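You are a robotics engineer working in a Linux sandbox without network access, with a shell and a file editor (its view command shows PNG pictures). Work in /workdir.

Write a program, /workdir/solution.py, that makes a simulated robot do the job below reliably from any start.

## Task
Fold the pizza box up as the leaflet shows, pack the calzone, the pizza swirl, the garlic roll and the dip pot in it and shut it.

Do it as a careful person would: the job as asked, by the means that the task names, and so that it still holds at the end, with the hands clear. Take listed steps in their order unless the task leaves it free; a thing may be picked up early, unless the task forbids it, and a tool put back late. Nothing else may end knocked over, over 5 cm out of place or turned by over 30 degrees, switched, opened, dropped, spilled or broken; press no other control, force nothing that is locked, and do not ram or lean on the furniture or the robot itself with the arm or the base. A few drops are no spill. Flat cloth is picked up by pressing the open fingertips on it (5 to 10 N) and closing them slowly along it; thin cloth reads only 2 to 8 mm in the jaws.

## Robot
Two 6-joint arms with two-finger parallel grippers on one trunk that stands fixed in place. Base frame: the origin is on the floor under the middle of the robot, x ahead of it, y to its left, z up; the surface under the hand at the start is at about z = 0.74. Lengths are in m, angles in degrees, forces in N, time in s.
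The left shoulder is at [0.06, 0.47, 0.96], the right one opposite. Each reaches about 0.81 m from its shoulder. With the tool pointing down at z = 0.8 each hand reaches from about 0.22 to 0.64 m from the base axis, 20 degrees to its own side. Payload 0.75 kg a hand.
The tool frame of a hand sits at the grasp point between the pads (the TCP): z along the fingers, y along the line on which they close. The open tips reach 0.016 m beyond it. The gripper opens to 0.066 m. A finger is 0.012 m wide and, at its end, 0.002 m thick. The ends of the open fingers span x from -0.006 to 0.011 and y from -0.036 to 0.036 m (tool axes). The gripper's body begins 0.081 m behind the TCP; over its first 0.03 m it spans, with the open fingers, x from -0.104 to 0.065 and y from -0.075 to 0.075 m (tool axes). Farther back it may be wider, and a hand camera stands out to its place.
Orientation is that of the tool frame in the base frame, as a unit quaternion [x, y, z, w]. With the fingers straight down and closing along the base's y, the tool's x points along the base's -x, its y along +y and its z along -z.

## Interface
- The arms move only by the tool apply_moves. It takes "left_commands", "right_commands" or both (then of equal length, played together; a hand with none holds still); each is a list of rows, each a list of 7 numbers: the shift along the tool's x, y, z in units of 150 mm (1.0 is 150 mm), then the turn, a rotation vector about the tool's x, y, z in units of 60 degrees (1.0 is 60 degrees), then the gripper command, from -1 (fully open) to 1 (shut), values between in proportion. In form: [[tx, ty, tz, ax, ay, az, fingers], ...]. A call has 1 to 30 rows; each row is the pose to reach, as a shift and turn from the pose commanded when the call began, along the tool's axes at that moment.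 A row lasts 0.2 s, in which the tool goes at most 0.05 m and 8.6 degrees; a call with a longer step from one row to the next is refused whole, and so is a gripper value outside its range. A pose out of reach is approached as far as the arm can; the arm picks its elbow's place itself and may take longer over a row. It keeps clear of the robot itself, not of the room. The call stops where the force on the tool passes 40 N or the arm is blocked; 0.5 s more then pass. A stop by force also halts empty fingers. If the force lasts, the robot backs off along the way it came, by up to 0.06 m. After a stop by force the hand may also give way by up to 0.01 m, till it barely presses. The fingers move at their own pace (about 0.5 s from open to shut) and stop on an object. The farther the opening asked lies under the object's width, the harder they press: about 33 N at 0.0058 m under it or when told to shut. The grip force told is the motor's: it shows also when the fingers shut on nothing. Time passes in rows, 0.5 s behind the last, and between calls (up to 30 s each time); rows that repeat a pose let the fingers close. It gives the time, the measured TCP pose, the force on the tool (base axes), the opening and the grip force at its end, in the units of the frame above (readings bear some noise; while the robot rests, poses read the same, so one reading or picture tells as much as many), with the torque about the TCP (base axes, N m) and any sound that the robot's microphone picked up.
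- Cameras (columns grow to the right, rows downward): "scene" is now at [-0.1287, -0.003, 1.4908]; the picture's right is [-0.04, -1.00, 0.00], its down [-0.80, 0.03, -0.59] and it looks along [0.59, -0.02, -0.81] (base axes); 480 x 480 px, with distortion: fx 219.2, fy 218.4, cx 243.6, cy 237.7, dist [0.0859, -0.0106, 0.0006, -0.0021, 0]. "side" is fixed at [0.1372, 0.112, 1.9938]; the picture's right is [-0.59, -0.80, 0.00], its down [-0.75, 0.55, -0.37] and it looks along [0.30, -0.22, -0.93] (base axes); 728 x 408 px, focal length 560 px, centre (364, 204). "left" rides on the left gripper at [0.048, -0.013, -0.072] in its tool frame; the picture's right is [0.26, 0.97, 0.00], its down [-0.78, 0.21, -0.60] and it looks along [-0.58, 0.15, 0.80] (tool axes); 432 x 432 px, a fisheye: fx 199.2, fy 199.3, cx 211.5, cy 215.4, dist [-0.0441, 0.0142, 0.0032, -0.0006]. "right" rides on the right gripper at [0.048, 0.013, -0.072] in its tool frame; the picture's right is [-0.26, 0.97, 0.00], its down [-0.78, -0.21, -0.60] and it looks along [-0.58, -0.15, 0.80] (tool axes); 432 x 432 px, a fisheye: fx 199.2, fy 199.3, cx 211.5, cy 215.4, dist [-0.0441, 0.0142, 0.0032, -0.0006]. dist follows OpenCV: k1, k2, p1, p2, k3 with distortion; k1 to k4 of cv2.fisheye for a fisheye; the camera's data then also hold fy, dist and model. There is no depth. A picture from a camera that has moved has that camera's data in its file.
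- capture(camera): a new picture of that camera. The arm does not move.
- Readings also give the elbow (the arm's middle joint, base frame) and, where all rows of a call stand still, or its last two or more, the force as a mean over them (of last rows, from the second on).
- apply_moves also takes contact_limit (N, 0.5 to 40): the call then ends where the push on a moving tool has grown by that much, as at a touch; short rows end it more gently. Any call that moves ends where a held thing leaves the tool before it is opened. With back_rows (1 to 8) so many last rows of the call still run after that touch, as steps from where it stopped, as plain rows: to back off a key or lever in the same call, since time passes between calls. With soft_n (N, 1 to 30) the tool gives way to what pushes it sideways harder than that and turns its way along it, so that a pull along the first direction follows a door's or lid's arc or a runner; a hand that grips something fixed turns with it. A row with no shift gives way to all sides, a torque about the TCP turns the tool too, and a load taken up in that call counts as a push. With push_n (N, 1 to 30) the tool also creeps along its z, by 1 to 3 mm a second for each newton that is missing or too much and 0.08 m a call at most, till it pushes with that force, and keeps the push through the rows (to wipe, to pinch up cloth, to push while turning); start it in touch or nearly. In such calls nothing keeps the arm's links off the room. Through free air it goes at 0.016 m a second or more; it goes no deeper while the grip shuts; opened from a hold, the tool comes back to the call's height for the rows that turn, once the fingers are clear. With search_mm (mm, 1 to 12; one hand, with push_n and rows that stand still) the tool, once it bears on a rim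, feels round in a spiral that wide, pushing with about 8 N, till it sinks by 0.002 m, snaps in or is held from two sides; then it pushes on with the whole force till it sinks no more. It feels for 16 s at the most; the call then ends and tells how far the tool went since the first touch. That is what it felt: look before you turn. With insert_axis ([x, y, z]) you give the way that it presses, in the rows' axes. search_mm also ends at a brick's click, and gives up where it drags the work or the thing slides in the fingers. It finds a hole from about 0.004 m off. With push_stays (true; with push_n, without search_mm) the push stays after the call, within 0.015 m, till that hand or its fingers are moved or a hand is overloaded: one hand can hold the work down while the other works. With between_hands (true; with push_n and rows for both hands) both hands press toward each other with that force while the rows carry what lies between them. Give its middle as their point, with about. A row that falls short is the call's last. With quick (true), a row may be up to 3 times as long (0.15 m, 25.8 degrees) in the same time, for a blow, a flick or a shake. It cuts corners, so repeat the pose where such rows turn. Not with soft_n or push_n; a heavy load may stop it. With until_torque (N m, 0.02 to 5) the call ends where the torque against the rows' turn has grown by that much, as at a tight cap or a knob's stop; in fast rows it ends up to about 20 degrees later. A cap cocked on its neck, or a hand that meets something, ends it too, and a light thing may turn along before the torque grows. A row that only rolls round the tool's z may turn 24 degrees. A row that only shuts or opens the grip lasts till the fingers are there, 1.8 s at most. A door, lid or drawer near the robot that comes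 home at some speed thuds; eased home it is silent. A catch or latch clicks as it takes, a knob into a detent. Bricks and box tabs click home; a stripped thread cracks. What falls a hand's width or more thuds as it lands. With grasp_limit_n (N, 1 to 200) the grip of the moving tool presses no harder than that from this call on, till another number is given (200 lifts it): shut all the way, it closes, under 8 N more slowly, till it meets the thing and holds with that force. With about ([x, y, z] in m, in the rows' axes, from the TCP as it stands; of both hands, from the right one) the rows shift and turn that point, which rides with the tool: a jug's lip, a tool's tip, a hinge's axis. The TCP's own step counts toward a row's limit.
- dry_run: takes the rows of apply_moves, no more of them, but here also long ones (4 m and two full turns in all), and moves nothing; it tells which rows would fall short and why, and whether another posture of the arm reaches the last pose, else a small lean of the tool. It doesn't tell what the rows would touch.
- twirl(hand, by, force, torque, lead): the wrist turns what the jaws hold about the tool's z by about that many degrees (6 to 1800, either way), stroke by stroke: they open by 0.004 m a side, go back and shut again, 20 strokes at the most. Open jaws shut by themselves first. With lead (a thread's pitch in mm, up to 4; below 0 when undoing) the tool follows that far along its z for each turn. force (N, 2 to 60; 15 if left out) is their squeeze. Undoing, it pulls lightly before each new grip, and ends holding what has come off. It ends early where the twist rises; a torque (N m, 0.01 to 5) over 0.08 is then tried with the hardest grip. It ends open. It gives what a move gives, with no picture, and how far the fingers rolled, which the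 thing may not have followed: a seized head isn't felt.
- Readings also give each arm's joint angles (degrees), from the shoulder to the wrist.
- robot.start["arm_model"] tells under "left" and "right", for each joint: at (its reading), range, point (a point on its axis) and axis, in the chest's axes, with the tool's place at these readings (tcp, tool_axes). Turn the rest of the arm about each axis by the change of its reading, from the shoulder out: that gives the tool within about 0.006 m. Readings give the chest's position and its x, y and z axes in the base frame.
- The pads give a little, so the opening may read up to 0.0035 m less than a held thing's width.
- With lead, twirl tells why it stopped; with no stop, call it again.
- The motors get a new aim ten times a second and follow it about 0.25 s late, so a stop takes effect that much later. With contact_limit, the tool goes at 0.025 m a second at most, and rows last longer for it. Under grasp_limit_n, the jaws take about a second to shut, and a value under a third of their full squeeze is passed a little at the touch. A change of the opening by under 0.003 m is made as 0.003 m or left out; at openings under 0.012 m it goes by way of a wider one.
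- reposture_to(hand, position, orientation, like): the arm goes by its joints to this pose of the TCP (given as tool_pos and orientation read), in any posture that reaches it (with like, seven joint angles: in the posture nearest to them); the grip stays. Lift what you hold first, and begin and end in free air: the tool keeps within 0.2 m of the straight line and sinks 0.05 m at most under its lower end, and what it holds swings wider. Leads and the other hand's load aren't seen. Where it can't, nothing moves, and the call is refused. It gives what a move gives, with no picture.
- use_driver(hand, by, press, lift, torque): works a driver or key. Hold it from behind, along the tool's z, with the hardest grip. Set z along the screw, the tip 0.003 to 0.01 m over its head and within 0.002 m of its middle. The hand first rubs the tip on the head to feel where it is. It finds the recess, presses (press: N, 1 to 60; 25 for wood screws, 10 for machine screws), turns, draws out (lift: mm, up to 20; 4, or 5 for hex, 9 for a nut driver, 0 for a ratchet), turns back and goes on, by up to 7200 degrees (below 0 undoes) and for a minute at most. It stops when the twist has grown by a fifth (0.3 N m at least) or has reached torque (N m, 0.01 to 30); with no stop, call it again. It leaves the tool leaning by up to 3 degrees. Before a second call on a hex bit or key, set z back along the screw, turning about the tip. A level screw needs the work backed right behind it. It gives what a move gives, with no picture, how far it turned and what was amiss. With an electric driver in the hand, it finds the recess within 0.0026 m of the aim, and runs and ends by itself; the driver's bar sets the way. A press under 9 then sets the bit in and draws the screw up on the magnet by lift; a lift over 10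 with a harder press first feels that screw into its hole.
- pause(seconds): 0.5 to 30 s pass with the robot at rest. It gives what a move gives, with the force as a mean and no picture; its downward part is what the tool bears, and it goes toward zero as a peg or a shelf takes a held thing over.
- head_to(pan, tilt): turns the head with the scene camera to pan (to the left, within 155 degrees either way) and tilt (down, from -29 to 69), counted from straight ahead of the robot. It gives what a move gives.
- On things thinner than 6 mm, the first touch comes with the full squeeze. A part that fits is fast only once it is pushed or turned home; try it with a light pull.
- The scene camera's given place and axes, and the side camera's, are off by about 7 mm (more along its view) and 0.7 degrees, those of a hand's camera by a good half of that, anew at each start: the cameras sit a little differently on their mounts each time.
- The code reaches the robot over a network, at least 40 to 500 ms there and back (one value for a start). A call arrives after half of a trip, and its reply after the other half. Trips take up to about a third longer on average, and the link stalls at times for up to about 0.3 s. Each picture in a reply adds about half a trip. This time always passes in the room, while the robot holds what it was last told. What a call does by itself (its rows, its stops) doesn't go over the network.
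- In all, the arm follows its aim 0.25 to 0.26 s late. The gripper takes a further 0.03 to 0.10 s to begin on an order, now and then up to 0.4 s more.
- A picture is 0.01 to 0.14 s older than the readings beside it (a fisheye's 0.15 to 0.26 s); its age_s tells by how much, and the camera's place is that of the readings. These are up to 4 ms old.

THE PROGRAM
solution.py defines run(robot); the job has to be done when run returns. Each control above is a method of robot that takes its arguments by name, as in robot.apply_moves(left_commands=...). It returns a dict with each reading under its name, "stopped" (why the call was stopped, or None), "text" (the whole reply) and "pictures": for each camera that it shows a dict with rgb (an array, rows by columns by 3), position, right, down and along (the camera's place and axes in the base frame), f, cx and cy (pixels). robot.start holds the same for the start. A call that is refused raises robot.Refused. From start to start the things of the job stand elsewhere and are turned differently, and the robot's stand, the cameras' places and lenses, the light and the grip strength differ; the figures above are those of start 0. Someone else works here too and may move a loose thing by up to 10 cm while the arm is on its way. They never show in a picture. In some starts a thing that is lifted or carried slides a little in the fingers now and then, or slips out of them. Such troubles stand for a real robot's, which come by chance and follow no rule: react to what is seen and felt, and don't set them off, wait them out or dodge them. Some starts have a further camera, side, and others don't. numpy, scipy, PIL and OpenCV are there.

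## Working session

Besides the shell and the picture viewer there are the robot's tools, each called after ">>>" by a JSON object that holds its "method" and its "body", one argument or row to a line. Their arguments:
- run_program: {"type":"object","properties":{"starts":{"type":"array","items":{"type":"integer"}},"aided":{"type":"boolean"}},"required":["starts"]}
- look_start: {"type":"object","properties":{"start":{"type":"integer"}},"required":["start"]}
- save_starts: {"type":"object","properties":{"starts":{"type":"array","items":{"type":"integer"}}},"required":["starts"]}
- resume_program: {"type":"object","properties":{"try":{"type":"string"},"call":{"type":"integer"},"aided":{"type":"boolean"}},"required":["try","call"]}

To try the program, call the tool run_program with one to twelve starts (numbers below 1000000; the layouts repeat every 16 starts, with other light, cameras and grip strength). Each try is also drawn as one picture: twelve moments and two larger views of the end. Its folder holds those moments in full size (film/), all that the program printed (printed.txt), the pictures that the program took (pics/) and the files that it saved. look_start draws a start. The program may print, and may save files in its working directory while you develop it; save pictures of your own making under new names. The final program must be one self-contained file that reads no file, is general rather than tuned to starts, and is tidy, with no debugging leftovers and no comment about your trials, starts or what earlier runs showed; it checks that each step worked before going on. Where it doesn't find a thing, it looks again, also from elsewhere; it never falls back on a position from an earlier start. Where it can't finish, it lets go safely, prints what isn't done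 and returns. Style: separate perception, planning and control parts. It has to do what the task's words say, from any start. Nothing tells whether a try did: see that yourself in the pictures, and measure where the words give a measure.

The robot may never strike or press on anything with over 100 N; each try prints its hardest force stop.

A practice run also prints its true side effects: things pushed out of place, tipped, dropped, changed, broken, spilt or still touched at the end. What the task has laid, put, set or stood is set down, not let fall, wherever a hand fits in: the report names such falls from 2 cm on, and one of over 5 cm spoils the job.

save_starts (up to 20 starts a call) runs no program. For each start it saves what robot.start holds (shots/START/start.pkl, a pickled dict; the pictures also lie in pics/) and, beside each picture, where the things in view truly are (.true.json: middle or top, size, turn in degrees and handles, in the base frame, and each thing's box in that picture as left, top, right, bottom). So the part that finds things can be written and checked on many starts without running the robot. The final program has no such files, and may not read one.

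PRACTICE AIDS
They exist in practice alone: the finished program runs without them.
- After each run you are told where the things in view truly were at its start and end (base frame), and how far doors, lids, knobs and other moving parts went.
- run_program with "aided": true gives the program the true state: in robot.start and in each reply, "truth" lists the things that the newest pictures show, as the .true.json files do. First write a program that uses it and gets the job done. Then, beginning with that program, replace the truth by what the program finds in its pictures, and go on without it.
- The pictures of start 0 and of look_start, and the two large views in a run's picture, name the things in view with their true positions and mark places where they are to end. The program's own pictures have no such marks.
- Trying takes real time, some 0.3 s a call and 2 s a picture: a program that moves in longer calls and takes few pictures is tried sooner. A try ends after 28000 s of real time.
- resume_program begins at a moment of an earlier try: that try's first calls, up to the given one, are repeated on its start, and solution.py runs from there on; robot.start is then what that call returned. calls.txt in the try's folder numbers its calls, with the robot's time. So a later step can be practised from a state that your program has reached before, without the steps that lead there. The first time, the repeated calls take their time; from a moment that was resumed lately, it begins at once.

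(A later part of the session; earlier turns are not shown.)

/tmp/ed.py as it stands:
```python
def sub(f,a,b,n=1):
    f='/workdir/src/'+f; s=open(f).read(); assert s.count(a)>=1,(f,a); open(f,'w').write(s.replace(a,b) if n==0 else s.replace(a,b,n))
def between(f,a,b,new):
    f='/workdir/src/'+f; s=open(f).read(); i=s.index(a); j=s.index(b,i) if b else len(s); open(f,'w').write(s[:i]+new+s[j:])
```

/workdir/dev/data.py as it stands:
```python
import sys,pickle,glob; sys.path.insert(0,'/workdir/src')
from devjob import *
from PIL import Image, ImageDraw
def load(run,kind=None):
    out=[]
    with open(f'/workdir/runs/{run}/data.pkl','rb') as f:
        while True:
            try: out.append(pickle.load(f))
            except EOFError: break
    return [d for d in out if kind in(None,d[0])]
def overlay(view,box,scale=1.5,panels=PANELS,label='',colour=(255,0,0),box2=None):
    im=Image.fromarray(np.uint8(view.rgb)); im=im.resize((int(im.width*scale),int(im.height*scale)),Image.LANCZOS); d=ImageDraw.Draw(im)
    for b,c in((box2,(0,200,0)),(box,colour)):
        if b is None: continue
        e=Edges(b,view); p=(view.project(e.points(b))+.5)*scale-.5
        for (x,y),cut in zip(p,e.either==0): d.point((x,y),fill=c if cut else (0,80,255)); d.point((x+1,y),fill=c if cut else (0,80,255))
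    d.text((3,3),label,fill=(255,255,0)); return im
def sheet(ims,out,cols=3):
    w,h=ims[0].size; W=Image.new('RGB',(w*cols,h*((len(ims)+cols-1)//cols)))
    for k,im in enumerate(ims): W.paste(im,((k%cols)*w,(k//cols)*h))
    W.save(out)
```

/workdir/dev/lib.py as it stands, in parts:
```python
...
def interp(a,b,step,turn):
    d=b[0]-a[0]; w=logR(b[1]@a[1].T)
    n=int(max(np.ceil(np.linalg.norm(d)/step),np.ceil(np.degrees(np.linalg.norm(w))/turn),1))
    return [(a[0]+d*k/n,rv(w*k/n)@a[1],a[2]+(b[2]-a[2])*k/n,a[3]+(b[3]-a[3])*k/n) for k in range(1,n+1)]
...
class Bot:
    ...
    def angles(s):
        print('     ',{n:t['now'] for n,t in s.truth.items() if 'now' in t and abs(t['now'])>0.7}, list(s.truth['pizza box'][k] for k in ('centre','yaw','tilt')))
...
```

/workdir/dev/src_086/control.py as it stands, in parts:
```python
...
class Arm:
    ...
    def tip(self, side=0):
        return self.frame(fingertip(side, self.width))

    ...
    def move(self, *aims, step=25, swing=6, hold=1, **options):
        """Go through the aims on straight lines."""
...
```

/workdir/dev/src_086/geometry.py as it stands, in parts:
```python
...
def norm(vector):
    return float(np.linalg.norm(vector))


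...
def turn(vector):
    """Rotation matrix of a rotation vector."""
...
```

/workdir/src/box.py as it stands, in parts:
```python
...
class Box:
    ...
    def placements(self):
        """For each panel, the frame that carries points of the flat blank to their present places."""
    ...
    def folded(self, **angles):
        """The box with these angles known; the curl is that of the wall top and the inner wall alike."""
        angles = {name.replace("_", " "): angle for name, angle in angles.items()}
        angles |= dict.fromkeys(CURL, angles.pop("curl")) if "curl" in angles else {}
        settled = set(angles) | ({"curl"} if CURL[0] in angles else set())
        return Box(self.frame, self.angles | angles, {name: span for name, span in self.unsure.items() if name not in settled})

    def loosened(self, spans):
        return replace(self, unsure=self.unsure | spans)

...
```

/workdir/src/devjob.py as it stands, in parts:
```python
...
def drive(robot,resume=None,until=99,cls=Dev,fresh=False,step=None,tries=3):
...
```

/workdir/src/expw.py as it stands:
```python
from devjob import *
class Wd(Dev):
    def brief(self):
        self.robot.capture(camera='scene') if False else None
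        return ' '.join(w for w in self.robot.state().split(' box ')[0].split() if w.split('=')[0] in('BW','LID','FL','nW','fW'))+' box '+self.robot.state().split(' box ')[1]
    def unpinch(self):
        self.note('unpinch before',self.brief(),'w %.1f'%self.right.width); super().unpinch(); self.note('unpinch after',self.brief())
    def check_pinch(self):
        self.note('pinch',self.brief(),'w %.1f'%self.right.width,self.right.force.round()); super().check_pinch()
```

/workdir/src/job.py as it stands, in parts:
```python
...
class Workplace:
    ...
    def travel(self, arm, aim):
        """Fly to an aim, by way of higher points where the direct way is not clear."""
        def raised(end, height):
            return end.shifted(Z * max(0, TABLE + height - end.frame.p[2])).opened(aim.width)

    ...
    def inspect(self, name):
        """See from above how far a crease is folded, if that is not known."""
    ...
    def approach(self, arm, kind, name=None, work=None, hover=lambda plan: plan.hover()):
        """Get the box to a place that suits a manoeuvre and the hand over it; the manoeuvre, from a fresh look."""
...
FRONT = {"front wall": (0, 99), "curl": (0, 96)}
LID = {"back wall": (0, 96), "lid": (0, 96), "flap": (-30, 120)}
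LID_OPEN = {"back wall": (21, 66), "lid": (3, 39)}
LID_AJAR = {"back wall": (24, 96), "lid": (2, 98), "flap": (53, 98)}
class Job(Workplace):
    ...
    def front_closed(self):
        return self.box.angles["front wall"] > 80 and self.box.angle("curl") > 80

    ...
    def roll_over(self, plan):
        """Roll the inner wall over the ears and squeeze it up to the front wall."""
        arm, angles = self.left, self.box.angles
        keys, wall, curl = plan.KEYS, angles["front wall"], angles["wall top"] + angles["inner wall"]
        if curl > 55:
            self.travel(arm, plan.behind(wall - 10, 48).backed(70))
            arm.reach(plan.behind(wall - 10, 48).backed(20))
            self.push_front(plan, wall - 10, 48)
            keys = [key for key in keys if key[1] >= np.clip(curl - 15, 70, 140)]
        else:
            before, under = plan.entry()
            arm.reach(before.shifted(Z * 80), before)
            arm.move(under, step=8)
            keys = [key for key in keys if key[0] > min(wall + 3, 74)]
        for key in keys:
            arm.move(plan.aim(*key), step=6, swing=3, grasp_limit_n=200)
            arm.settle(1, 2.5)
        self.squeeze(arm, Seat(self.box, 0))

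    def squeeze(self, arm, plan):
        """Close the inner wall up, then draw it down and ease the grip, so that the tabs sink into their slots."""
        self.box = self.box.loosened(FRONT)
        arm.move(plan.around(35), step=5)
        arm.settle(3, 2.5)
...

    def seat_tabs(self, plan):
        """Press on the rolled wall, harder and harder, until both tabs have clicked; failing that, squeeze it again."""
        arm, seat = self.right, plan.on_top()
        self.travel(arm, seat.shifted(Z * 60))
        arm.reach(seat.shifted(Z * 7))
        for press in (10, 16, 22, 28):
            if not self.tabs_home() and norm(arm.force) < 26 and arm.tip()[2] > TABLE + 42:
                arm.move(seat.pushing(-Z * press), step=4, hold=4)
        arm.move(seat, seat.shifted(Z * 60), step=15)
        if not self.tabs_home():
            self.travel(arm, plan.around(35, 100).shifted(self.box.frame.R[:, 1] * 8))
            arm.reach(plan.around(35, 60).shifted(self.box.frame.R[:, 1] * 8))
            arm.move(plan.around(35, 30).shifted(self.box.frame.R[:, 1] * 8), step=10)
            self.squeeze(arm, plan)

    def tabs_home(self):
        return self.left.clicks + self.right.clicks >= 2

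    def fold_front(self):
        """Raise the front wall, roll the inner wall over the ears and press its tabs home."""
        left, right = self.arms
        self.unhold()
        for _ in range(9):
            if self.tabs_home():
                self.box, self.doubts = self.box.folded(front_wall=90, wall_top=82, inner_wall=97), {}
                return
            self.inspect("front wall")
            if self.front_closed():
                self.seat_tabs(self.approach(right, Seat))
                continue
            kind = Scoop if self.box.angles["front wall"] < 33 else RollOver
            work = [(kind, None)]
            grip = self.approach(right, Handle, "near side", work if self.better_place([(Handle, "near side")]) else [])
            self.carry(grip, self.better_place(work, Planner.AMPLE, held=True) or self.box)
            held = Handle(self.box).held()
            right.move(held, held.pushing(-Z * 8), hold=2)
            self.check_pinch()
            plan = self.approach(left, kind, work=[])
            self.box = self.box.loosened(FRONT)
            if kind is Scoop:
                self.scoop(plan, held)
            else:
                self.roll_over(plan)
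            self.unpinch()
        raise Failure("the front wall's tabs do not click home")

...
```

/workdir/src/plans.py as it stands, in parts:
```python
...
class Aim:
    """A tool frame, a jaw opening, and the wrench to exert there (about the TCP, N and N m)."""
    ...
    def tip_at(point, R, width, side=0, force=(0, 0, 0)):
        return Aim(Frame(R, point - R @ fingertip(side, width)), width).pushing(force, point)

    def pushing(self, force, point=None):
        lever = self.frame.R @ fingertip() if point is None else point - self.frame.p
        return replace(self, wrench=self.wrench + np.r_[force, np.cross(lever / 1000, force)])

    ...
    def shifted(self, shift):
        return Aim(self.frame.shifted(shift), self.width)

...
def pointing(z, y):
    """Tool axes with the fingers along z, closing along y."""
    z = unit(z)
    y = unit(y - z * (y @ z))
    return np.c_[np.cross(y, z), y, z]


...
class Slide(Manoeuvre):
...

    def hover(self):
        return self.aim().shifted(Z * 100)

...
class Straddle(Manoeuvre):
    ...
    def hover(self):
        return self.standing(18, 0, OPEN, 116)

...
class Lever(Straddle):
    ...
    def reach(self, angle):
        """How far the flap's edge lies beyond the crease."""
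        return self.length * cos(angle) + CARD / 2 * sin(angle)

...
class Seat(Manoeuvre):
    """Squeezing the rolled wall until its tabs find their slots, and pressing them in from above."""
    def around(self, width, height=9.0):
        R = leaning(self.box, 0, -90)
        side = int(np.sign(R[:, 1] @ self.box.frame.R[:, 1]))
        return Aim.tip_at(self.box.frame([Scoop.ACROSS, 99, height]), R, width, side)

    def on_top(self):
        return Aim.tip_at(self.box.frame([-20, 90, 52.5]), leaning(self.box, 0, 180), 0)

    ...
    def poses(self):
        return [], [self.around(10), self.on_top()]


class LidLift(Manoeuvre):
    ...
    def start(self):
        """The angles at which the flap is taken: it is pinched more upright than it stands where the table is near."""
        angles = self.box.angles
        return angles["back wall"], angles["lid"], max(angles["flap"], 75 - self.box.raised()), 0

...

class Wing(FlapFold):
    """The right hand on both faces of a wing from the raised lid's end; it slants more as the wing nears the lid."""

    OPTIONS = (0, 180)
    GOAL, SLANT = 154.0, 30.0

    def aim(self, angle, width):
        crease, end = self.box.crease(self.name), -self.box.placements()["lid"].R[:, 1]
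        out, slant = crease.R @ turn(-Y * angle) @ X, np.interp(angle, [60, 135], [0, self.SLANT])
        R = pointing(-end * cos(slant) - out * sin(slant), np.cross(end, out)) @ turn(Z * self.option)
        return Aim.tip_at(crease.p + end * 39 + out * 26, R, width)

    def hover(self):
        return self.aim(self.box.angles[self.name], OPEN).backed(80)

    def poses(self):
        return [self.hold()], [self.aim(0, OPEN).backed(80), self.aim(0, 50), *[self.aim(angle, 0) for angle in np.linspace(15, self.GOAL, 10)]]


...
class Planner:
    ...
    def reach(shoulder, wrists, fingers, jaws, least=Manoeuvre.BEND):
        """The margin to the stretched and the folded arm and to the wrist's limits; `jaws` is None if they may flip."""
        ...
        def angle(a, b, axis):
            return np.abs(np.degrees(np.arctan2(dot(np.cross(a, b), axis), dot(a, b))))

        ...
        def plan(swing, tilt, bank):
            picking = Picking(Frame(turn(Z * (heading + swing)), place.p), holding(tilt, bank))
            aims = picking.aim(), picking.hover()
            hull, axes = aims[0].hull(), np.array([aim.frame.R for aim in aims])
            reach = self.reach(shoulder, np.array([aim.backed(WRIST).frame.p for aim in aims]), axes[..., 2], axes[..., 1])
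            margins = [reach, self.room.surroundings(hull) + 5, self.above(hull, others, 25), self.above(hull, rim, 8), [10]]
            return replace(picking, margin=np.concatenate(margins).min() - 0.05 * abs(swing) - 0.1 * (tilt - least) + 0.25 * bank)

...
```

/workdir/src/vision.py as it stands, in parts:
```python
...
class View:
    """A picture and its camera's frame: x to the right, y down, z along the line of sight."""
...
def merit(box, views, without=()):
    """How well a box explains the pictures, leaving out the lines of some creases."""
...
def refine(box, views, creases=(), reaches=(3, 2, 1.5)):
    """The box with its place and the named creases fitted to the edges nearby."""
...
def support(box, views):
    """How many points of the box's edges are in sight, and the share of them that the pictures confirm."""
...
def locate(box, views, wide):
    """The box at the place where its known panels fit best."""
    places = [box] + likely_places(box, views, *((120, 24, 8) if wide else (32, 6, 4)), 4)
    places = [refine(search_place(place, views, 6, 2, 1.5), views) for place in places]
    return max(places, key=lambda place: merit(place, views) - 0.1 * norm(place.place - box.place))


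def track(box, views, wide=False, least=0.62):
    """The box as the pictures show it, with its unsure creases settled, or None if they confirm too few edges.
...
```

```bash
cd /workdir; sed -n '/done lock/,$p' runs/089_start136/detail.txt | grep -v "nS=\|fS=" | cut -c1-170; echo; sed -n '/done raise/,/done turn in the flap/p' runs/089_start134/detail.txt | grep -v "fS=.*fS" | cut -c1-170; for s in 131 138 141 143 142; do echo $s; sed -n '/done lock/,/done turn in the flap/p' runs/089_start$s/detail.txt | grep "look.*LID" | sed 's/.*err//' ; done
```

```text
622 t1090 done lock the front wall
626 t1099 look 1 at [ 339. -139.    5.] moved [ 4.3 -1.6  0.3] err [-3.9  0.5  0. ] 
648 STOP stopped in row 2 (right hand): the force on the tool passed its limit at 40 N (the readings are from after the
650 t1128 lever from 626 FL 0>23>6 d 1 -2 0
656 t1142 look 2 at [ 340. -141.    5.] moved [ 4.9 -2.5 -0. ] err [-4.4  0.4  0.3] FL 6(+4) 
656 t1142 station Prise [ 335.6 -140.6    5.3] -> [ 340. -106.    0.]
659 t1148 look 1 at [ 340. -141.    5.] moved [ 4.4 -0.4 -0.3] err [-6.1  2.7  0.4] 
675 t1171 look 1 at [ 346. -108.    0.] moved [ 6. -2.  0.] err [-4.2  0.4  0.1] 
703 t1207 lever from 675 FL 6>57>29 d 1 -5 0
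710 t1223 look 2 at [ 347. -113.    0.] moved [ 5.2 -5.4 -0.1] err [-4.1  0.8  0.3] FL 29(+4) 
713 t1226 look 1 at [ 347. -113.    0.] moved [ 4.1 -0.8 -0.3] err [-3.9  1.   0.2] 
729 t1249 lever from 713 FL 29>73>36 d 1 2 0
735 t1261 look 2 at [ 348. -111.    0.] moved [ 4.9  1.  -0.2] err [-4.   0.3  0.4] FL 36(+4) 
738 t1264 look 1 at [ 348. -111.    0.] moved [ 4.  -0.3 -0.4] err [-3.7  0.5  0.4] 
759 t1294 lever from 738 FL 36>130>75 d 2 -3 1
766 t1310 look 2 at [ 350. -114.    1.] moved [ 5.7 -3.5  0.6] err [-4.   1.1 -0.3] FL 75(+7) 
766 t1310 station LidLift [ 346.  -112.9    0.7] -> [ 340. -153.    0.]
769 t1317 look 1 at [ 350.  -114.     0.9] moved [ 4.  -1.1  0.2] err [-6.3  3.5 -0.2] 
783 t1339 look 1 at [ 346. -155.   -0.] moved [ 6. -2. -0.] err [-3.1  2.1 -0.3] 
791 t1348 look 1 at [ 346. -155.   -0.] moved [ 3.1 -2.1  0.3] err [-3.5 -0.5 -0.2] 
810 t1389 look 2 at [ 346.  -156.    -0.5] moved [ 3.5 -0.5 -0.3] err [-4.9 -0.9  0.3] BW 42(+2) LID 13(-2) FL -3(+10) 
810 t1389 done raise the lid
810 t1389 station Wing [ 341.1 -156.9   -0.2] -> [ 327. -127.   10.]
815 t1404 look 1 at [ 345. -155.   -0.] moved [3.9 1.9 0.2] err [-5.6  2.5 -0.2] 
832 t1431 look 1 at [ 335.  -129.    10.1] moved [ 8.  -2.   0.1] err [-4.6  2.5  0.3] 
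840 t1445 look 1 at [ 335.  -129.     9.7] moved [ 4.6 -2.5 -0.7] err [-1.4 -2.3 -1.3] 
852 t1498 look 1 at [ 333.  -130.     9.4] moved [-0.6  1.3  1. ] err [-4.9  2.5 -0.1] BW 39(-2) LID 5(+1) fW 86(-1) 
852 t1498 done turn in the far wing
852 t1498 station Wing [ 328.1 -127.5    9.4] -> [ 346. -147.   10.]
858 t1518 look 1 at [ 333. -130.    9.] moved [ 4.9 -2.5 -0.4] err [-3.2  3.7  0.1] 
874 t1544 look 1 at [ 350.  -153.    10.4] moved [ 4.  -6.   0.4] err [-3.1  2.9 -0.1] 
882 t1554 look 1 at [ 350.  -152.    10.1] moved [ 3.1 -1.9 -0.2] err [-5.8  1.1  1.9] 
896 t1606 look 1 at [ 353.  -151.    11.3] moved [ 8.8 -0.1 -0.7] err [-4.4  1.  -1.5] BW 37(-4) LID -5(+10) nW 85(+7) 
896 t1606 done turn in the near wing
899 t1612 look 1 at [ 353.  -151.    11.3] moved [ 4.4 -1.   1.5] err [-3.7 -1.1 -0. ] 
915 t1640 look 1 at [ 352. -149.   11.] moved [ 2.7  3.1 -0.3] err [-10.2   1.2   0.2] FL -8(+45) BAD
923 t1649 look 1 at [ 352. -149.   11.] moved [10.2 -1.2 -0.2] err [-3.9 -1.   0.5] FL -8(+9) 
938 t1676 look 1 at [ 352.  -148.    10.8] moved [ 3.9  2.  -0.8] err [-9.3  1.6  0.3] FL -8(+51) BAD
946 t1686 look 1 at [ 352.  -148.    10.7] moved [ 9.3 -1.6 -0.4] err [-3.8 -1.   0.5] FL -8(+65) BAD

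772 t1457 done raise the lid
775 t1468 look 1 at [ 381.  -165.    10.4] moved [ 4.1 -2.4 -1.2] err [-1.5  3.5 -0.6] 
789 t1523 look 1 at [ 377.  -166.     9.1] moved [-2.5 -4.5 -0.7] err [ 1.9 -5.6  1.4] BW 36(+7) LID -2(+6) fW 84(+3) 
789 t1523 nS=89 nFE=90 nBE=90 FW=90 WT=82 IW=97 BW=36 FL=2 LID=-2 fW=84 fBE=90 fFE=90 fS=89 box 377 -166 741 yaw 9 tilt 0
789 t1523 done turn in the far wing
799 t1546 FAIL turn in the near wing the box is not where it was ['fold_wing', 'approach_lid', 'approach'] nS=89 nFE=90 nBE=90 FW=90 WT=82 IW=97 BW=36 FL=2 LID=-2 fW=84 f
802 t1553 look 1 at [ 377.  -163.     8.8] moved [ 4.9 -5.8  0.1] err [-8.1  2.8  2. ] BW 36(-9) LID -2(+11) fW 84(-8) 
810 t1566 look 1 at [ 376.  -162.     8.5] moved [ 7.1 -1.8 -2.3] err [-3.5  5.4  1.7] BW 36(-5) LID -2(+7) fW 84(-7) 
825 t1623 look 1 at [ 377.  -160.     9.1] moved [ 4.5 -3.4 -1.1] err [-5.5  2.5  1.4] BW 36(-3) LID -6(+7) nW 85(-13) 
840 t1680 look 1 at [ 377.  -160.     9.1] moved [ 5.5 -2.5 -1.4] err [-5.3  3.   1.4] BW 36(+1) LID -6(+2) nW 87(+0) 
840 t1680 nS=89 nFE=90 nBE=90 FW=89 WT=82 IW=97 BW=36 FL=-8 LID=-6 nW=87 fW=84 fBE=90 fFE=90 fS=89 box 377 -160 741 yaw 9 tilt 0
840 t1680 done turn in the near wing
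843 t1687 look 1 at [ 377.  -160.     9.1] moved [ 5.3 -3.  -1.4] err [-3.7  2.9  1.3] 
857 t1724 look 1 at [ 378.  -160.     9.1] moved [ 4.7 -2.9 -1.3] err [-5.1  2.2  1. ] BW 37(-11) LID -1(+17) FL 73(-3) BAD
859 t1729 nS=89 nFE=90 nBE=90 FW=89 WT=82 IW=97 BW=37 FL=73 LID=-1 nW=87 fW=84 fBE=90 fFE=90 fS=89 box 378 -160 741 yaw 9 tilt 0
859 t1729 done turn in the flap
131
 [-1.6 -2.5  0.1] BW 42(-3) LID 17(+4) FL -4(-0) 
 [ 1.3 -1.5 -0.3] BW 38(+0) LID 4(-1) fW 84(-0) 
 [-1.9  0.6 -0.5] BW 38(+28) LID -3(+6) fW 87(-6) BAD
 [-5.8 -0.4 -0.1] BW 38(+2) LID -2(-0) fW 87(-1) 
 [-2.1 -2.4  0.2] BW 38(-0) LID -2(-1) fW 87(-3) 
 [-3.1 -5.2  0.3] BW 37(+2) LID -5(+0) nW 88(+1) 
 [-1.9 -2.6  0.4] BW 38(-3) LID -0(+3) FL 75(+3) 
138
 [-0.2 -4.4 -0.4] BW 41(+0) LID 16(-0) FL -2(+4) 
 [ 2.6 -3.5 -0.9] BW 42(-1) LID 12(+3) fW 87(-0) 
 [-1.2 -3.7 -0.2] BW 42(+1) LID 12(-1) nW 88(+1) 
 [-0.3 -3.7 -0.1] BW 43(-1) LID 14(+2) FL 75(-0) 
141
 [-2.4 -1.   0.3] BW 41(-1) LID 16(+1) FL -2(+3) 
 [-0.4  0.2  0. ] BW 41(+0) LID 15(+1) fW 88(-8) 
 [-0.5 -0.5  0.3] BW 42(-1) LID 13(+1) fW 89(-2) 
 [-1.9 -2.   0.3] BW 42(+1) LID 12(-1) nW 88(+0) 
 [-1.8 -0.7  0.2] BW 43(-2) LID 16(+2) FL 74(-1) 
143
 [-4.5  0.8 -0.1] BW 38(-1) LID 17(+2) FL -3(-3) 
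 [-0.2  0.6 -0.4] BW 37(-1) LID 14(+3) fW 87(-0) 
 [-4.2 -0.9  0.4] BW 37(+4) LID 14(-3) nW 88(+1) 
 [-4.  -0.3 -0. ] BW 39(+4) LID 17(-4) FL 76(-1) 
142
 [-1.1 -7.6 -0.2] BW 40(-0) LID 16(+1) FL -2(+3) 
 [ 1.3 -8.5 -0.8] BW 41(+4) LID 11(-5) fW 87(+1) 
 [-0.1 -9.9 -0.5] BW 41(+4) LID 8(-4) nW 88(+1) 
 [ 0.1 -7.3 -0.1] BW 42(-7) LID 12(+9) FL 73(-3) 
```

```bash
cd /workdir; sed -n '/done turn in the far front/,$p' runs/089_start96/detail.txt | cut -c1-170 | head -40
```

```text
481 t876 done turn in the far front ear
482 t878 station Scoop [ 387.  -297.2   -0.9] -> [ 386. -247.    8.]
486 t887 look 1 at [ 387.  -294.    -0.6] moved [-0.   3.2  0.3] err [-1.5 -3.4 -0.5] 
502 t909 look 1 at [ 387.  -243.     8.5] moved [1.  4.  0.5] err [-2.1 -3.2 -0.2] 
516 t928 look 1 at [ 385. -244.    9.] moved [0.1 2.2 0.7] err [-1.2 -3.2 -0.2] 
542 t980 look 2 at [ 386.  -247.     8.8] moved [2.2 0.2 0.1] err [-2.7 -3.1  0.3] FW 47(-17) WT 1(+14) IW 1(+14) BAD
545 t987 look 1 at [ 386.  -247.     8.8] moved [ 2.7  3.1 -0.3] err [-2.  -3.  -0.2] 
558 t1006 look 1 at [ 384. -246.    9.] moved [-0.   4.   0.4] err [-1.  -5.2 -0.1] 
584 t1057 look 2 at [ 387.  -247.     8.5] moved [ 4.   4.2 -0.4] err [-2.9 -3.3  0.2] FW 51(-12) WT 1(+11) IW 1(+11) 
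587 t1064 look 1 at [ 387.  -247.     8.5] moved [ 2.9  3.3 -0.2] err [-2.5 -3.1 -0.3] 
599 t1082 look 1 at [ 345. -135.   10.] moved [-1.  5.  2.] err [ 5.5 -4.3 -0.8] 
634 t1139 station Seat [ 350.5 -139.3    9.2] -> [ 393. -140.    8.]
638 t1147 look 1 at [ 346.  -126.    10.1] moved [-4.5 13.3  0.9] err [-0.3 -4.  -0.1] 
652 t1168 look 1 at [ 394.  -137.     8.5] moved [1.  3.  0.5] err [-0.  -7.6 -0.2] 
676 t1212 look 1 at [ 388.  -134.     5.9] moved [-6.  10.6 -2.3] err [-1.  -3.4 -0.4] 
695 t1250 look 1 at [ 388.  -128.     5.5] moved [ 1.   9.4 -0.1] err [-0.6 -2.7 -0.3] 
715 t1288 look 1 at [ 388. -122.    5.] moved [ 0.6  8.7 -0.2] err [-0.8 -3.3 -0.5] 
739 t1332 look 1 at [ 387.  -117.     3.8] moved [-0.2  8.3 -0.8] err [-0.5 -2.9 -0.1] 
759 t1371 look 1 at [ 386.  -113.     3.1] moved [-0.5  6.9 -0.5] err [-0.4 -3.1 -0.3] 
777 t1408 FAIL lock the front wall the front wall's tabs do not click home ['fold_front'] IW=61 WT=34 nFE=90 nS=92 FW=16 fFE=93 nBE=86 fS=89 fBE=84 box 384 -106 742 yaw 2
783 t1419 look 1 at [ 384.  -106.     1.9] moved [-1.6 10.1 -0.9] err [-0.6 -4.5 -0.1] 
805 t1459 look 1 at [ 381. -104.    0.] moved [-2.4  6.5 -1.8] err [-0.8 -2.7 -0.1] 
825 t1498 look 1 at [380.  -98.   -0.6] moved [-0.2  8.7 -0.5] err [-0.9 -3.  -0.2] 
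845 t1536 look 1 at [378.  -90.   -2.5] moved [-1.1 11.  -1.6] err [-0.5 -4.5 -0.3] 
868 t1578 look 1 at [378.  -85.   -3.1] moved [ 0.5  9.5 -0.3] err [-0.7 -2.8 -0.5] 
868 t1578 station Seat [377.3 -87.8  -3.6] -> [ 393. -133.    4.]
871 t1583 look 1 at [378.  -85.   -3.1] moved [0.7 2.8 0.5] err [-0.5 -0.7 -0.4] 
887 t1606 look 1 at [ 392. -134.    5.] moved [-1. -1.  1.] err [-1.3 -2.4 -0.5] 
909 t1647 look 1 at [ 391.  -129.     4.4] moved [ 0.3  7.4 -0.2] err [-1.1 -3.2 -0.4] 
928 t1685 look 1 at [ 391.  -124.     4.1] moved [1.1 8.2 0.1] err [-0.8 -2.7 -0.4] 
948 t1724 look 1 at [ 391.  -117.     3.8] moved [0.8 9.7 0.1] err [-1.1 -2.4 -0.4] 
967 t1761 look 1 at [ 392.  -112.     3.8] moved [2.1 7.4 0.4] err [-0.8 -3.1 -0.5] 
984 t1798 FAIL lock the front wall the front wall's tabs do not click home ['fold_front'] IW=59 WT=33 nFE=90 nS=92 FW=16 fFE=93 nBE=86 fS=89 fBE=84 box 391 -106 742 yaw 3
990 t1808 look 1 at [ 391.  -106.     2.8] moved [-0.2  9.1 -0.4] err [-0.8 -3.  -0.5] 
1010 t1847 look 1 at [391.  -99.    2.2] moved [ 0.8 10.  -0.1] err [-0.9 -4.7 -0.3] 
1030 t1885 look 1 at [387. -96.  -0.] moved [-3.1  7.7 -1.9] err [-0.4 -5.1 -0.5] 
1047 t1920 look 1 at [385.  -92.   -1.6] moved [-1.6  9.1 -1.1] err [-0.2 -4.7 -0.5] 
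1067 t1958 look 1 at [385.  -90.   -1.9] moved [0.2 6.7 0.2] err [ 0.2 -2.8 -0.4] 
1087 t1997 look 1 at [386.  -78.   -2.5] moved [ 0.8 14.8 -0.3] err [-0.8 -2.4 -0.4] 
1087 t1997 station Seat [385.2 -80.4  -2.9] -> [ 393. -133.    4.]
```

```bash
cd /workdir; python dev/log.py 089_start134 776 788 fW,nW,LID,BW,FL | cut -c1-130; echo; python dev/log.py 089_start136 883 895 fW,nW,LID,BW,FL | cut -c1-130; echo;  python dev/log.py 089_start96 600 676 FW,WT,IW,nFE,fFE,nS,fS | grep "=" | cut -c1-130
```

```text
776 r3 527,-393,206 F14,-1,0 w46/0 c-1,2,10 BW=42 FL=-4 LID=14 box=381,-165,741,y10,t0 
777 r2 526,-389,206 F3,-1,-3 w46/0 c0,2,9 
778 r2 526,-388,207 F-3,0,-3 w46/0 c1,1,9 
779 r5 524,-366,168 F2,-0,3 w46/0 c-2,0,-2 
780 r2 523,-365,169 F14,-0,-2 w46/0 c-1,-1,8 
781 r6 522,-364,169 F10,-0,-0 w2/23 c-1,-1,8 LID=15 
782 r25 475,-370,176 F14,0,-2 w5/23 c-6,5,4 FL=-21 LID=-6 fW=140 box=377,-167,742,y8,t1 
783 pause30 FL=-19 LID=-8 fW=141 box=376,-167,742,y8,t1 
784 r10 496,-355,183 F-12,-3,1 w2/23 c3,4,2 FL=2 LID=-3 fW=87 box=377,-166,741,y9,t0 
785 r5 496,-355,183 F1,0,-0 w24/0 c3,4,2 LID=-2 fW=84 
786 r4 501,-372,241 F-1,0,-4 w24/0 c1,-3,9 BW=36 
787 r1 501,-379,259 F-0,0,-5 w66/0 c2,-3,10 
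788 pause0.5 

883 r3 297,-457,164 F2,-1,4 w46/0 c-1,2,0 BW=38 fW=86 LID=5 FL=1 box=350,-152,741,y10,t0 
884 r2 295,-456,163 F5,-4,-3 w46/0 c-1,1,3 
885 r2 294,-455,165 F3,-1,-5 w46/0 c1,-1,4 
886 r5 289,-424,134 F1,-2,4 w46/0 c-1,2,0 
887 r2 287,-423,134 F5,-2,-5 w46/0 c-1,1,3 
888 r6 286,-423,134 F6,-3,-1 w2/33 c0,0,2 nW=1 box=350,-153,741,y10,t0 
889 r25 336,-406,142 F-12,-4,-1 w4/33 c6,3,4 LID=-20 FL=-27 nW=142 box=353,-150,741,y12,t0 
890 pause30 FL=-25 box=355,-150,742,y12,t0 
891 r11 309,-402,155 F8,0,-4 w2/33 c-1,0,3 LID=-9 FL=-8 nW=87 box=353,-151,741,y11,t0 
892 r5 308,-400,156 F6,0,-1 w24/0 c0,-2,2 LID=-5 nW=85 
893 r4 312,-437,203 F-0,1,-6 w24/0 c6,-3,5 
894 r1 314,-449,219 F0,2,-5 w66/0 c5,-3,5 
895 pause0.5 BW=37 

600 l9 272,40,78 F-0,2,4 w0/24 c-2,0,-3 IW=1 WT=1 nFE=94 nS=92 FW=51 fFE=94 fS=88 box=345,-135,744,y10,t3 
601 l2 267,41,77 F3,-3,-1 w0/25 c-6,2,-3 box=345,-135,745,y10,t3 
603 l5 274,14,76 F-3,8,3 w0/25 c-4,-3,-2 FW=54 
604 l2 271,8,81 F1,3,-5 w0/25 c-3,-7,11 FW=58 
605 l2 270,7,83 F5,-5,-7 w0/25 c-5,-2,6 FW=60 
606 l4 273,-3,90 F-5,9,3 w20/0 c-4,-5,0 IW=2 WT=2 FW=73 
608 l4 275,-15,81 F-3,9,4 w49/0 c-5,-4,-1 WT=3 FW=85 
610 l5 281,-34,78 F-4,10,5 w55/0 c-8,-5,0 IW=11 WT=13 FW=91 
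612 l5 284,-51,71 F-1,8,8 w50/1 c-7,-2,-4 IW=13 WT=34 nFE=100 fFE=100 fS=87 box=346,-135,744,y10,t2 
613 l2 283,-51,71 F4,-4,-4 w49/0 c-10,-4,7 IW=12 box=345,-135,744,y10,t2 
614 l5 285,-55,62 F-6,16,12 w50/2 c-9,-4,-7 WT=52 nFE=111 fFE=112 box=346,-136,744,y9,t2 
615 l2 285,-55,58 F-1,8,8 w50/3 c-16,-3,-9 WT=57 nFE=108 fFE=108 box=346,-137,744,y9,t2 
616 l7 289,-57,54 F-5,14,6 w47/0 c-8,-3,-6 IW=26 WT=67 nFE=102 FW=90 fFE=94 
617 l2 288,-58,55 F1,1,-1 w47/0 c-13,-6,7 IW=24 
618 l7 290,-62,52 F-4,12,7 w41/1 c-7,-2,-5 IW=39 WT=71 nFE=94 box=346,-136,744,y9,t2 
620 l5 291,-64,49 F-8,21,7 w39/4 c-7,-1,-7 IW=49 
622 l3 291,-62,49 F6,-10,8 w36/8 c-8,-5,-2 IW=53 WT=70 fFE=93 box=346,-137,744,y9,t2 
623 l2 288,-61,27 F-4,15,8 w33/3 c-14,-3,-7 IW=79 fFE=92 fS=88 
624 l4 284,-62,20 F-7,20,5 w35/2 c-10,-3,-3 WT=69 nFE=91 FW=88 fFE=89 box=346,-136,744,y10,t2 
625 l2 284,-62,20 F8,-15,0 w35/4 c-7,-6,9 IW=78 box=346,-136,744,y10,t3 
627 l2 287,-62,26 F-4,10,-8 w35/5 c0,-11,23 FW=87 box=348,-136,749,y9,t4 
628 l14 287,-50,21 F8,-19,-5 w8/19 c-2,-2,11 IW=111 nFE=90 nS=91 FW=90 fFE=90 box=350,-138,743,y9,t1 
629 l16 287,-50,21 F-0,-0,15 w8/19 c-7,11,-23 box=349,-138,743,y9,t2 
631 l5 284,-52,23 F6,-15,-7 w31/1 c1,-1,14 IW=102 WT=59 FW=88 fFE=89 box=346,-134,744,y10,t2 
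632 l5 286,-51,126 F0,-1,-4 w30/0 c-1,-3,14 IW=66 WT=40 nS=92 FW=53 box=346,-126,758,y10,t8 
633 r5 266,-207,47 F0,2,2 w24/0 c-1,-5,-3 IW=65 nS=91 FW=52 box=346,-126,741,y10,t0 
643 r7 435,-109,46 F10,9,-4 w2/33 c0,1,10 fS=90 box=346,-127,742,y10,t0 
644 r4 485,-126,48 F-12,-9,1 w2/33 c0,1,-1 fS=89 box=395,-141,743,y8,t1 
645 r2 486,-119,53 F7,4,-4 w2/33 c0,3,11 fS=88 box=396,-134,746,y8,t2 
646 r2 484,-121,50 F4,3,-4 w2/33 c0,2,10 fS=89 box=395,-136,744,y8,t1 
647 r2 484,-121,45 F-1,-3,4 w2/33 c-5,-2,-5 fS=90 box=394,-137,741,y9,t0 
648 r5 484,-121,45 F5,4,0 w24/0 c-5,-2,-5 fS=89 
654 r4 361,-53,76 F2,2,4 w0/25 c-1,-5,-5 IW=72 WT=42 FW=49 
655 r2 360,-54,75 F-6,-7,1 w0/26 c0,-1,-1 WT=43 box=393,-137,741,y9,t0 
656 r2 360,-52,76 F-0,0,-1 w0/26 c1,0,6 FW=47 box=393,-137,742,y9,t0 
657 r6 360,-53,69 F-1,-1,13 w0/26 c-5,-8,-14 IW=78 WT=46 fFE=90 fS=90 box=393,-136,741,y9,t0 
658 r5 360,-53,69 F-3,-4,16 w0/25 c-7,-10,-20 fFE=91 
659 r5 360,-53,69 F2,3,21 w0/26 c-9,-13,-26 IW=79 WT=45 fFE=92 
660 r5 360,-53,69 F2,3,25 w0/26 c-12,-16,-31 IW=81 WT=43 nFE=91 nS=92 fFE=94 
661 r6 360,-53,129 F-0,0,-4 w0/26 c1,1,12 IW=65 WT=40 nFE=92 FW=48 fS=89 box=392,-136,741,y9,t0 
664 r2 327,-62,76 F7,10,-2 w35/0 c-4,1,7 IW=67 WT=41 box=392,-137,741,y9,t0 
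666 r4 325,-50,61 F-3,-1,16 w36/2 c-4,-14,-19 IW=80 WT=48 FW=34 fFE=87 fS=91 box=392,-136,755,y9,t8 
667 r6 327,-65,30 F-1,2,5 w35/1 c-1,-9,-9 IW=111 WT=65 nFE=94 FW=4 fFE=94 fS=89 box=395,-157,742,y9,t0 
668 r2 327,-68,25 F-3,-1,6 w35/1 c0,-10,-8 IW=117 WT=67 FW=0 box=396,-160,742,y9,t0 
669 r14 329,-59,27 F-4,-9,8 w2/33 c-8,1,-6 IW=116 WT=64 nFE=88 FW=11 box=392,-150,742,y6,t0 
670 r16 329,-58,26 F-1,-4,21 w2/33 c-11,-5,-19 box=392,-149,742,y6,t1 
671 r21 329,-58,25 F-5,-9,13 w2/8 c-9,-1,-10 IW=117 FW=13 
672 r5 329,-57,28 F1,-1,-4 w30/0 c-4,5,10 WT=62 fFE=93 box=389,-135,742,y6,t0 
673 r5 326,-56,125 F1,-0,-5 w30/0 c-2,2,11 IW=70 WT=40 nFE=89 FW=20 box=388,-134,742,y6,t0 
```

```bash
cd /workdir; python dev/log.py 089_start136 897 907 fW,nW,LID,BW,FL | cut -c1-130; python dev/log.py 089_start136 923 930 fW,nW,LID,BW,FL | cut -c1-130; python dev/log.py 089_start134 843 851 fW,nW,LID,BW,FL | cut -c1-130; cat dev/evaltrack.py
```

```text
897 r14 397,-391,267 F-8,-2,-3 w66/0 c5,1,4 BW=37 fW=86 LID=-5 FL=-8 nW=85 box=353,-151,741,y11,t0 
898 pause0.5 
900 r6 420,-474,195 F-8,2,-1 w66/0 c4,-4,4 
901 r2 419,-477,197 F3,0,-4 w66/0 c3,-5,10 
902 r2 418,-476,197 F-5,2,-1 w66/0 c3,-4,3 
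903 r4 417,-468,166 F2,-0,4 w66/0 c1,1,-1 
904 r2 415,-467,162 F-9,0,-0 w66/0 c6,-1,3 
905 r2 417,-467,164 F-0,1,-5 w66/0 c7,-4,10 
906 r12 411,-438,175 F7,-1,-2 w0/23 c1,1,6 
907 l4 318,-131,21 F-6,12,5 w0/26 c-2,1,0 box=353,-152,741,y11,t0 
924 r6 420,-478,192 F-9,2,-1 w66/0 c4,-3,6 BW=36 fW=86 LID=-5 FL=-8 nW=85 box=352,-149,741,y11,t0 
925 r2 420,-478,195 F-0,-0,-4 w66/0 c3,-4,11 
926 r4 419,-469,163 F1,-1,4 w66/0 c0,1,0 
927 r2 417,-469,161 F-2,-0,1 w66/0 c0,-3,1 
928 r2 416,-470,160 F-2,0,-3 w66/0 c6,-3,9 
929 r13 411,-436,176 F8,-1,-2 w0/26 c0,1,6 
930 l4 313,-129,21 F-5,10,5 w0/25 c-1,1,0 box=353,-150,741,y11,t0 
844 r6 433,-498,184 F-8,2,-1 w66/0 c5,-5,2 BW=38 FL=-8 LID=-6 nW=87 fW=84 box=377,-160,741,y9,t0 
845 r4 434,-488,153 F1,-1,4 w66/0 c-1,-2,-1 
846 r2 431,-489,152 F-1,0,1 w66/0 c0,-3,0 
847 r2 433,-490,150 F10,-1,-2 w66/0 c1,-5,7 
848 r14 427,-459,171 F8,-5,0 w2/23 c-1,5,3 FL=44 LID=-3 
849 r9 414,-373,228 F-8,-6,-1 w2/23 c3,1,0 FL=63 LID=4 
850 r17 421,-389,159 F-9,-4,2 w3/23 c3,-5,2 FL=123 LID=2 box=378,-159,741,y10,t0 
851 pause10 box=379,-159,741,y10,t0 
import os; os.environ['OMP_NUM_THREADS']=os.environ['OPENBLAS_NUM_THREADS']='1'
import sys; sys.path.insert(0,'/workdir/dev')
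from data import *
from multiprocessing import Pool
cv2.setNumThreads(1)
def views_of(d):
    V=[View(*x) for x in d[2]]
    if len(V)==3:
        name=[n for n in d[3].unsure if n in PANELS and 'ear' not in n]
        ax=d[3].frame.R[:,0] if any(k in ' '.join(name) for k in('front wall','flap')) and not any('side' in n or 'wing' in n for n in name) else d[3].frame.R[:,1]
        V=sorted(V,key=lambda v:-abs(v.frame.R[:,2]@ax))[:2]
    return V
def one(x):
    run,d=x; call,prior,t=d[1],d[3],d[4]; V=views_of(d); t0=time.time()
    b=track(prior,V); dt=time.time()-t0
    if b is None: return run,call,None,dt
    foot=t.frame.inverse()(V[0].frame.p); foot=np.array([np.clip(foot[0],-90,90),np.clip(foot[1],-330,100),0])
    e=b.frame(foot)-t.frame(foot); cr=list(prior.unsure)
    tt=replace(prior,frame=t.frame,angles={**prior.angles,**{n:t.angles[n] for k in cr for n in(CURL if k=='curl' else[k])}},unsure={})
    return run,call,dict(box=b,true=tt,e=e[:2],yaw=b.yaw-t.yaw,ang={n:(b.angle(n),t.angle(n)) for n in cr},sup=support(b,V),m=merit(b,V,cr+list(CURL)*("curl" in cr)),mt=merit(refine(tt,V,cr,(3,2,1.5)),V,cr+list(CURL)*("curl" in cr)),n=len(V)),dt
def report(out):
    A={}; nb=0
    for run in sorted({o[0] for o in out}):
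        O=[o for o in out if o[0]==run]; E=np.array([[*r['e'],r['yaw'],r['sup'][1],r['sup'][0]] for _,_,r,_ in O if r]); med=np.median(E,0)
        print(run,len(O),'med',med.round(2).tolist(),'p90',np.percentile(np.abs(E-med)[:,:3],90,0).round(1).tolist(),'share min %.2f count min %d'%(E[:,3].min(),E[:,4].min()))
        for _,call,r,dt in O:
            if r is None: print('  ',call,'None'); continue
            for n,(a,t) in r['ang'].items(): A.setdefault(n.split()[-1],[]).append(a-t)
            off={n:v for n,v in r['ang'].items() if abs(v[0]-v[1])>(12 if n=='curl' or 'ear' in n else 6)}
            if norm(r['e']-med[:2])>4.5 or abs(r['yaw']-med[2])>1.5 or off:
                nb+=1
                if nb<40: print('  ',call,r['n'],r['e'],'yaw %.1f'%r['yaw'],' '.join('%s %.0f/%.0f'%(n,*v) for n,v in off.items()),'sup %d %.2f'%r['sup'],'m %.0f/%.0f'%(r['m'],r['mt']))
    print(len(out),"bad",nb,{n:np.percentile(v,[5,50,95]).round().astype(int).tolist() for n,v in A.items()},'t %.1f'%np.mean([o[3] for o in out]))
if __name__=='__main__':
    runs=[r.split('/')[-1] for a in sys.argv[1:] for r in sorted(glob.glob('/workdir/runs/'+a+'*'))]; X=[(r,d) for r in runs for d in load(r,'look')]
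    with Pool(2) as p: out=p.map(one,X,1)
    pickle.dump(out,open('/tmp/track.pkl','wb')); report(out)
```

```bash
cd /workdir; python - <<'E'
exec(open('/tmp/ed.py').read())
between('plans.py','class Wing(FlapFold):','    def hover(self):\n        return self.aim(self.box.angles[self.name]','''class Wing(FlapFold):
    """The right hand on both faces of a wing, from the raised lid's end.

    As the wing nears the lid, the hand slants away from the flap and draws the lid up against the wing's push.
    """

    OPTIONS, GOAL = (0, 180), 154.0

    def aim(self, angle, width):
        drawn = {name: np.interp(angle, [90, 140], [self.box.angles[name], goal]) for name, goal in (("back wall", 42), ("lid", 26))}
        box, slant = self.box.folded(**drawn), np.interp(angle, [60, 135], [0, 30])
        crease, end = box.crease(self.name), -box.placements()["lid"].R[:, 1]
        out = crease.R @ turn(-Y * angle) @ X
        R = pointing(-end * cos(slant) - out * sin(slant), np.cross(end, out)) @ turn(Z * self.option)
        return Aim.tip_at(crease.p + end * 39 + out * 26, R, width)

''')
sub('plans.py','''        angles = self.box.angles
        return angles["back wall"], angles["lid"], max(angles["flap"], 75 - self.box.raised()), 0''','''        angles, raised = self.box.angles, self.box.raised()
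        return angles["back wall"], angles["lid"], max(angles["flap"], max(75 - raised, 45) - raised), 0''')
sub('job.py','"lid": (3, 39)}','"lid": (-15, 39)}')
E
cat > /tmp/f.py <<'E'
import os; os.environ['OMP_NUM_THREADS']=os.environ['OPENBLAS_NUM_THREADS']='1'
import sys; sys.path.insert(0,'/workdir/dev')
from data import *
from multiprocessing import Pool
cv2.setNumThreads(1)
def one(x):
    run,d=x; V=[View(*v) for v in d[2]]; prior,t=d[3],d[4]
    closed=refine(locate(replace(prior,unsure={}),V,False),V); free=track(prior.loosened(FRONT),V,False,0)
    wo=['front wall',*CURL]
    return '%s %d true %.0f/%.0f free %.0f/%.0f merit closed %.0f free %.0f | all %.0f %.0f share %.2f %.2f'%(run,d[1],t.angle('front wall'),t.angle('curl'),free.angle('front wall'),free.angle('curl'),merit(closed,V,wo),merit(free,V,wo),merit(closed,V),merit(free,V),support(closed,V)[1],support(free,V)[1])
X=[]
for r in sorted(glob.glob('/workdir/runs/08[3459]*')):
    r=r.split('/')[-1]
    try: end=[int(l.split()[0]) for l in open(f'/workdir/runs/{r}/detail.txt') if 'done lock' in l]
    except: continue
    L=[d for d in load(r,'look') if d[3].angles['front wall']>80 and d[3].angle('curl')>80 and not d[3].unsure and d[1]<(end[0] if end else 760)]
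    X+=[(r,d) for d in L]
with Pool(2) as p: print(*p.map(one,X),sep='\n')
E
python /tmp/f.py
```

```text
084_start67 592 true 90/90 free 93/0 merit closed 97 free 117 | all 125 119 share 0.80 0.75
084_start69 646 true 90/89 free 0/81 merit closed 103 free 123 | all 133 120 share 0.80 0.70
085_start86 582 true 90/90 free 90/92 merit closed 86 free 106 | all 119 115 share 0.80 0.82
089_start138 639 true 90/89 free 90/97 merit closed 108 free 132 | all 140 137 share 0.82 0.91
089_start141 644 true 90/90 free 89/97 merit closed 118 free 141 | all 149 146 share 0.80 0.88
089_start143 600 true 90/90 free 83/92 merit closed 101 free 113 | all 136 123 share 0.83 0.74
089_start96 638 true 52/52 free 64/43 merit closed 58 free 72 | all 71 72 share 0.77 0.85
089_start96 652 true 52/52 free 36/93 merit closed 83 free 87 | all 82 81 share 0.65 0.57
089_start96 676 true 20/55 free 24/48 merit closed 98 free 125 | all 98 125 share 0.79 0.83
089_start96 695 true 16/50 free 62/18 merit closed 97 free 131 | all 99 132 share 0.72 0.86
089_start96 715 true 16/48 free 18/50 merit closed 102 free 132 | all 110 138 share 0.77 0.89
089_start96 739 true 16/48 free 61/23 merit closed 99 free 138 | all 106 138 share 0.77 0.83
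089_start96 759 true 16/47 free 18/46 merit closed 99 free 144 | all 107 144 share 0.75 0.89
```

```bash
cd /workdir; python - <<'E'
exec(open('/tmp/ed.py').read())
between('job.py','    def seat_tabs(self, plan):','    def tabs_home','''    def seat_tabs(self, plan):
        """Press on the rolled wall, harder and harder, until both tabs have clicked."""
        arm, seat = self.right, plan.on_top()
        self.box = self.box.loosened(FRONT)
        self.travel(arm, seat.shifted(Z * 60))
        arm.reach(seat.shifted(Z * 7))
        for press in (10, 16, 22, 28):
            if not self.tabs_home() and norm(arm.force) < 26 and arm.tip()[2] > TABLE + 42:
                arm.move(seat.pushing(-Z * press), step=4, hold=4)
        arm.move(seat, seat.shifted(Z * 60), step=15)

''')
sub('job.py','''            self.inspect("front wall")
            if self.front_closed():
                self.seat_tabs(self.approach(right, Seat))
                continue
''','''            if self.front_closed():
                self.seat_tabs(self.approach(right, Seat))
                continue
            self.inspect("front wall")
''')
sub('job.py','''        return self.box.angles["front wall"] > 80 and self.box.angle("curl") > 80''','''        return "curl" not in self.box.unsure and self.box.angles["front wall"] > 80 and self.box.angle("curl") > 80''')
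sub('job.py','''        self.squeeze(arm, Seat(self.box, 0))

    def squeeze(self, arm, plan):
        """Close the inner wall up, then draw it down and ease the grip, so that the tabs sink into their slots."""
        self.box = self.box.loosened(FRONT)
        arm.move(plan.around(35), step=5)''','''        self.squeeze(Seat(self.box, 0))

    def squeeze(self, plan):
        """Close the inner wall up, then draw it down and ease the grip, so that the tabs sink into their slots."""
        arm = self.left
        arm.move(plan.around(35), step=5)''')
sub('plans.py','return [], [self.around(10), self.on_top()]','return [], [self.hover(), self.on_top()]')
E
sed -n '/def roll_over/,/def approach_lid/p' src/job.py; cat >> src/expw.py <<'E'
class Fr(Dev):
    def fold_front(self):
        if not hasattr(self,'once'): self.once=1; self.left.engaged=False; self.box=self.box.folded(front_wall=90,wall_top=78,inner_wall=101)
        super().fold_front()
E
cat > solution.py <<'E'
import sys; sys.path.insert(0,'/workdir/src')
from expw import *
def run(robot): drive(robot,resume='089_start96/ck_7.pkl',until=8,cls=Fr,tries=1,fresh=634)
E
```

```text
    def roll_over(self, plan):
        """Roll the inner wall over the ears and squeeze it up to the front wall."""
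        arm, angles = self.left, self.box.angles
        keys, wall, curl = plan.KEYS, angles["front wall"], angles["wall top"] + angles["inner wall"]
        if curl > 55:
            self.travel(arm, plan.behind(wall - 10, 48).backed(70))
            arm.reach(plan.behind(wall - 10, 48).backed(20))
            self.push_front(plan, wall - 10, 48)
            keys = [key for key in keys if key[1] >= np.clip(curl - 15, 70, 140)]
        else:
            before, under = plan.entry()
            arm.reach(before.shifted(Z * 80), before)
            arm.move(under, step=8)
            keys = [key for key in keys if key[0] > min(wall + 3, 74)]
        for key in keys:
            arm.move(plan.aim(*key), step=6, swing=3, grasp_limit_n=200)
            arm.settle(1, 2.5)
        self.squeeze(Seat(self.box, 0))

    def squeeze(self, plan):
        """Close the inner wall up, then draw it down and ease the grip, so that the tabs sink into their slots."""
        arm = self.left
        arm.move(plan.around(35), step=5)
        arm.settle(3, 2.5)
        shut = plan.around(9).opened(0)
        arm.move(plan.around(22), shut.pushing(-Z * 4), step=3, hold=8, grasp_limit_n=200)
        for _ in range(4):
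            if arm.width > 9.5:
                arm.wait(5)
        arm.move(shut.shifted(-Z * 2).pushing(-Z * 16), hold=15)
        arm.move(shut.shifted(-Z * 2).pushing(-Z * 8), hold=20, grasp_limit_n=8)
        if arm.width < 13:
            self.box = self.box.folded(front_wall=90, wall_top=78, inner_wall=101, **dict.fromkeys(EARS[2:], 90))
        arm.move(shut.opened(30 if self.front_closed() else OPEN), hold=4, grasp_limit_n=200)
        arm.move(arm.aim.shifted(Z * 100))

    def seat_tabs(self, plan):
        """Press on the rolled wall, harder and harder, until both tabs have clicked."""
        arm, seat = self.right, plan.on_top()
        self.box = self.box.loosened(FRONT)
        self.travel(arm, seat.shifted(Z * 60))
        arm.reach(seat.shifted(Z * 7))
        for press in (10, 16, 22, 28):
            if not self.tabs_home() and norm(arm.force) < 26 and arm.tip()[2] > TABLE + 42:
                arm.move(seat.pushing(-Z * press), step=4, hold=4)
        arm.move(seat, seat.shifted(Z * 60), step=15)

    def tabs_home(self):
        return self.left.clicks + self.right.clicks >= 2

    def fold_front(self):
        """Raise the front wall, roll the inner wall over the ears and press its tabs home."""
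        left, right = self.arms
        self.unhold()
        for _ in range(9):
            if self.tabs_home():
                self.box, self.doubts = self.box.folded(front_wall=90, wall_top=82, inner_wall=97), {}
                return
            if self.front_closed():
                self.seat_tabs(self.approach(right, Seat))
                continue
            self.inspect("front wall")
            kind = Scoop if self.box.angles["front wall"] < 33 else RollOver
            work = [(kind, None)]
            grip = self.approach(right, Handle, "near side", work if self.better_place([(Handle, "near side")]) else [])
            self.carry(grip, self.better_place(work, Planner.AMPLE, held=True) or self.box)
            held = Handle(self.box).held()
            right.move(held, held.pushing(-Z * 8), hold=2)
            self.check_pinch()
            plan = self.approach(left, kind, work=[])
            self.box = self.box.loosened(FRONT)
            if kind is Scoop:
                self.scoop(plan, held)
            else:
                self.roll_over(plan)
            self.unpinch()
        raise Failure("the front wall's tabs do not click home")

    def approach_lid(self, kind, name, work):
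```

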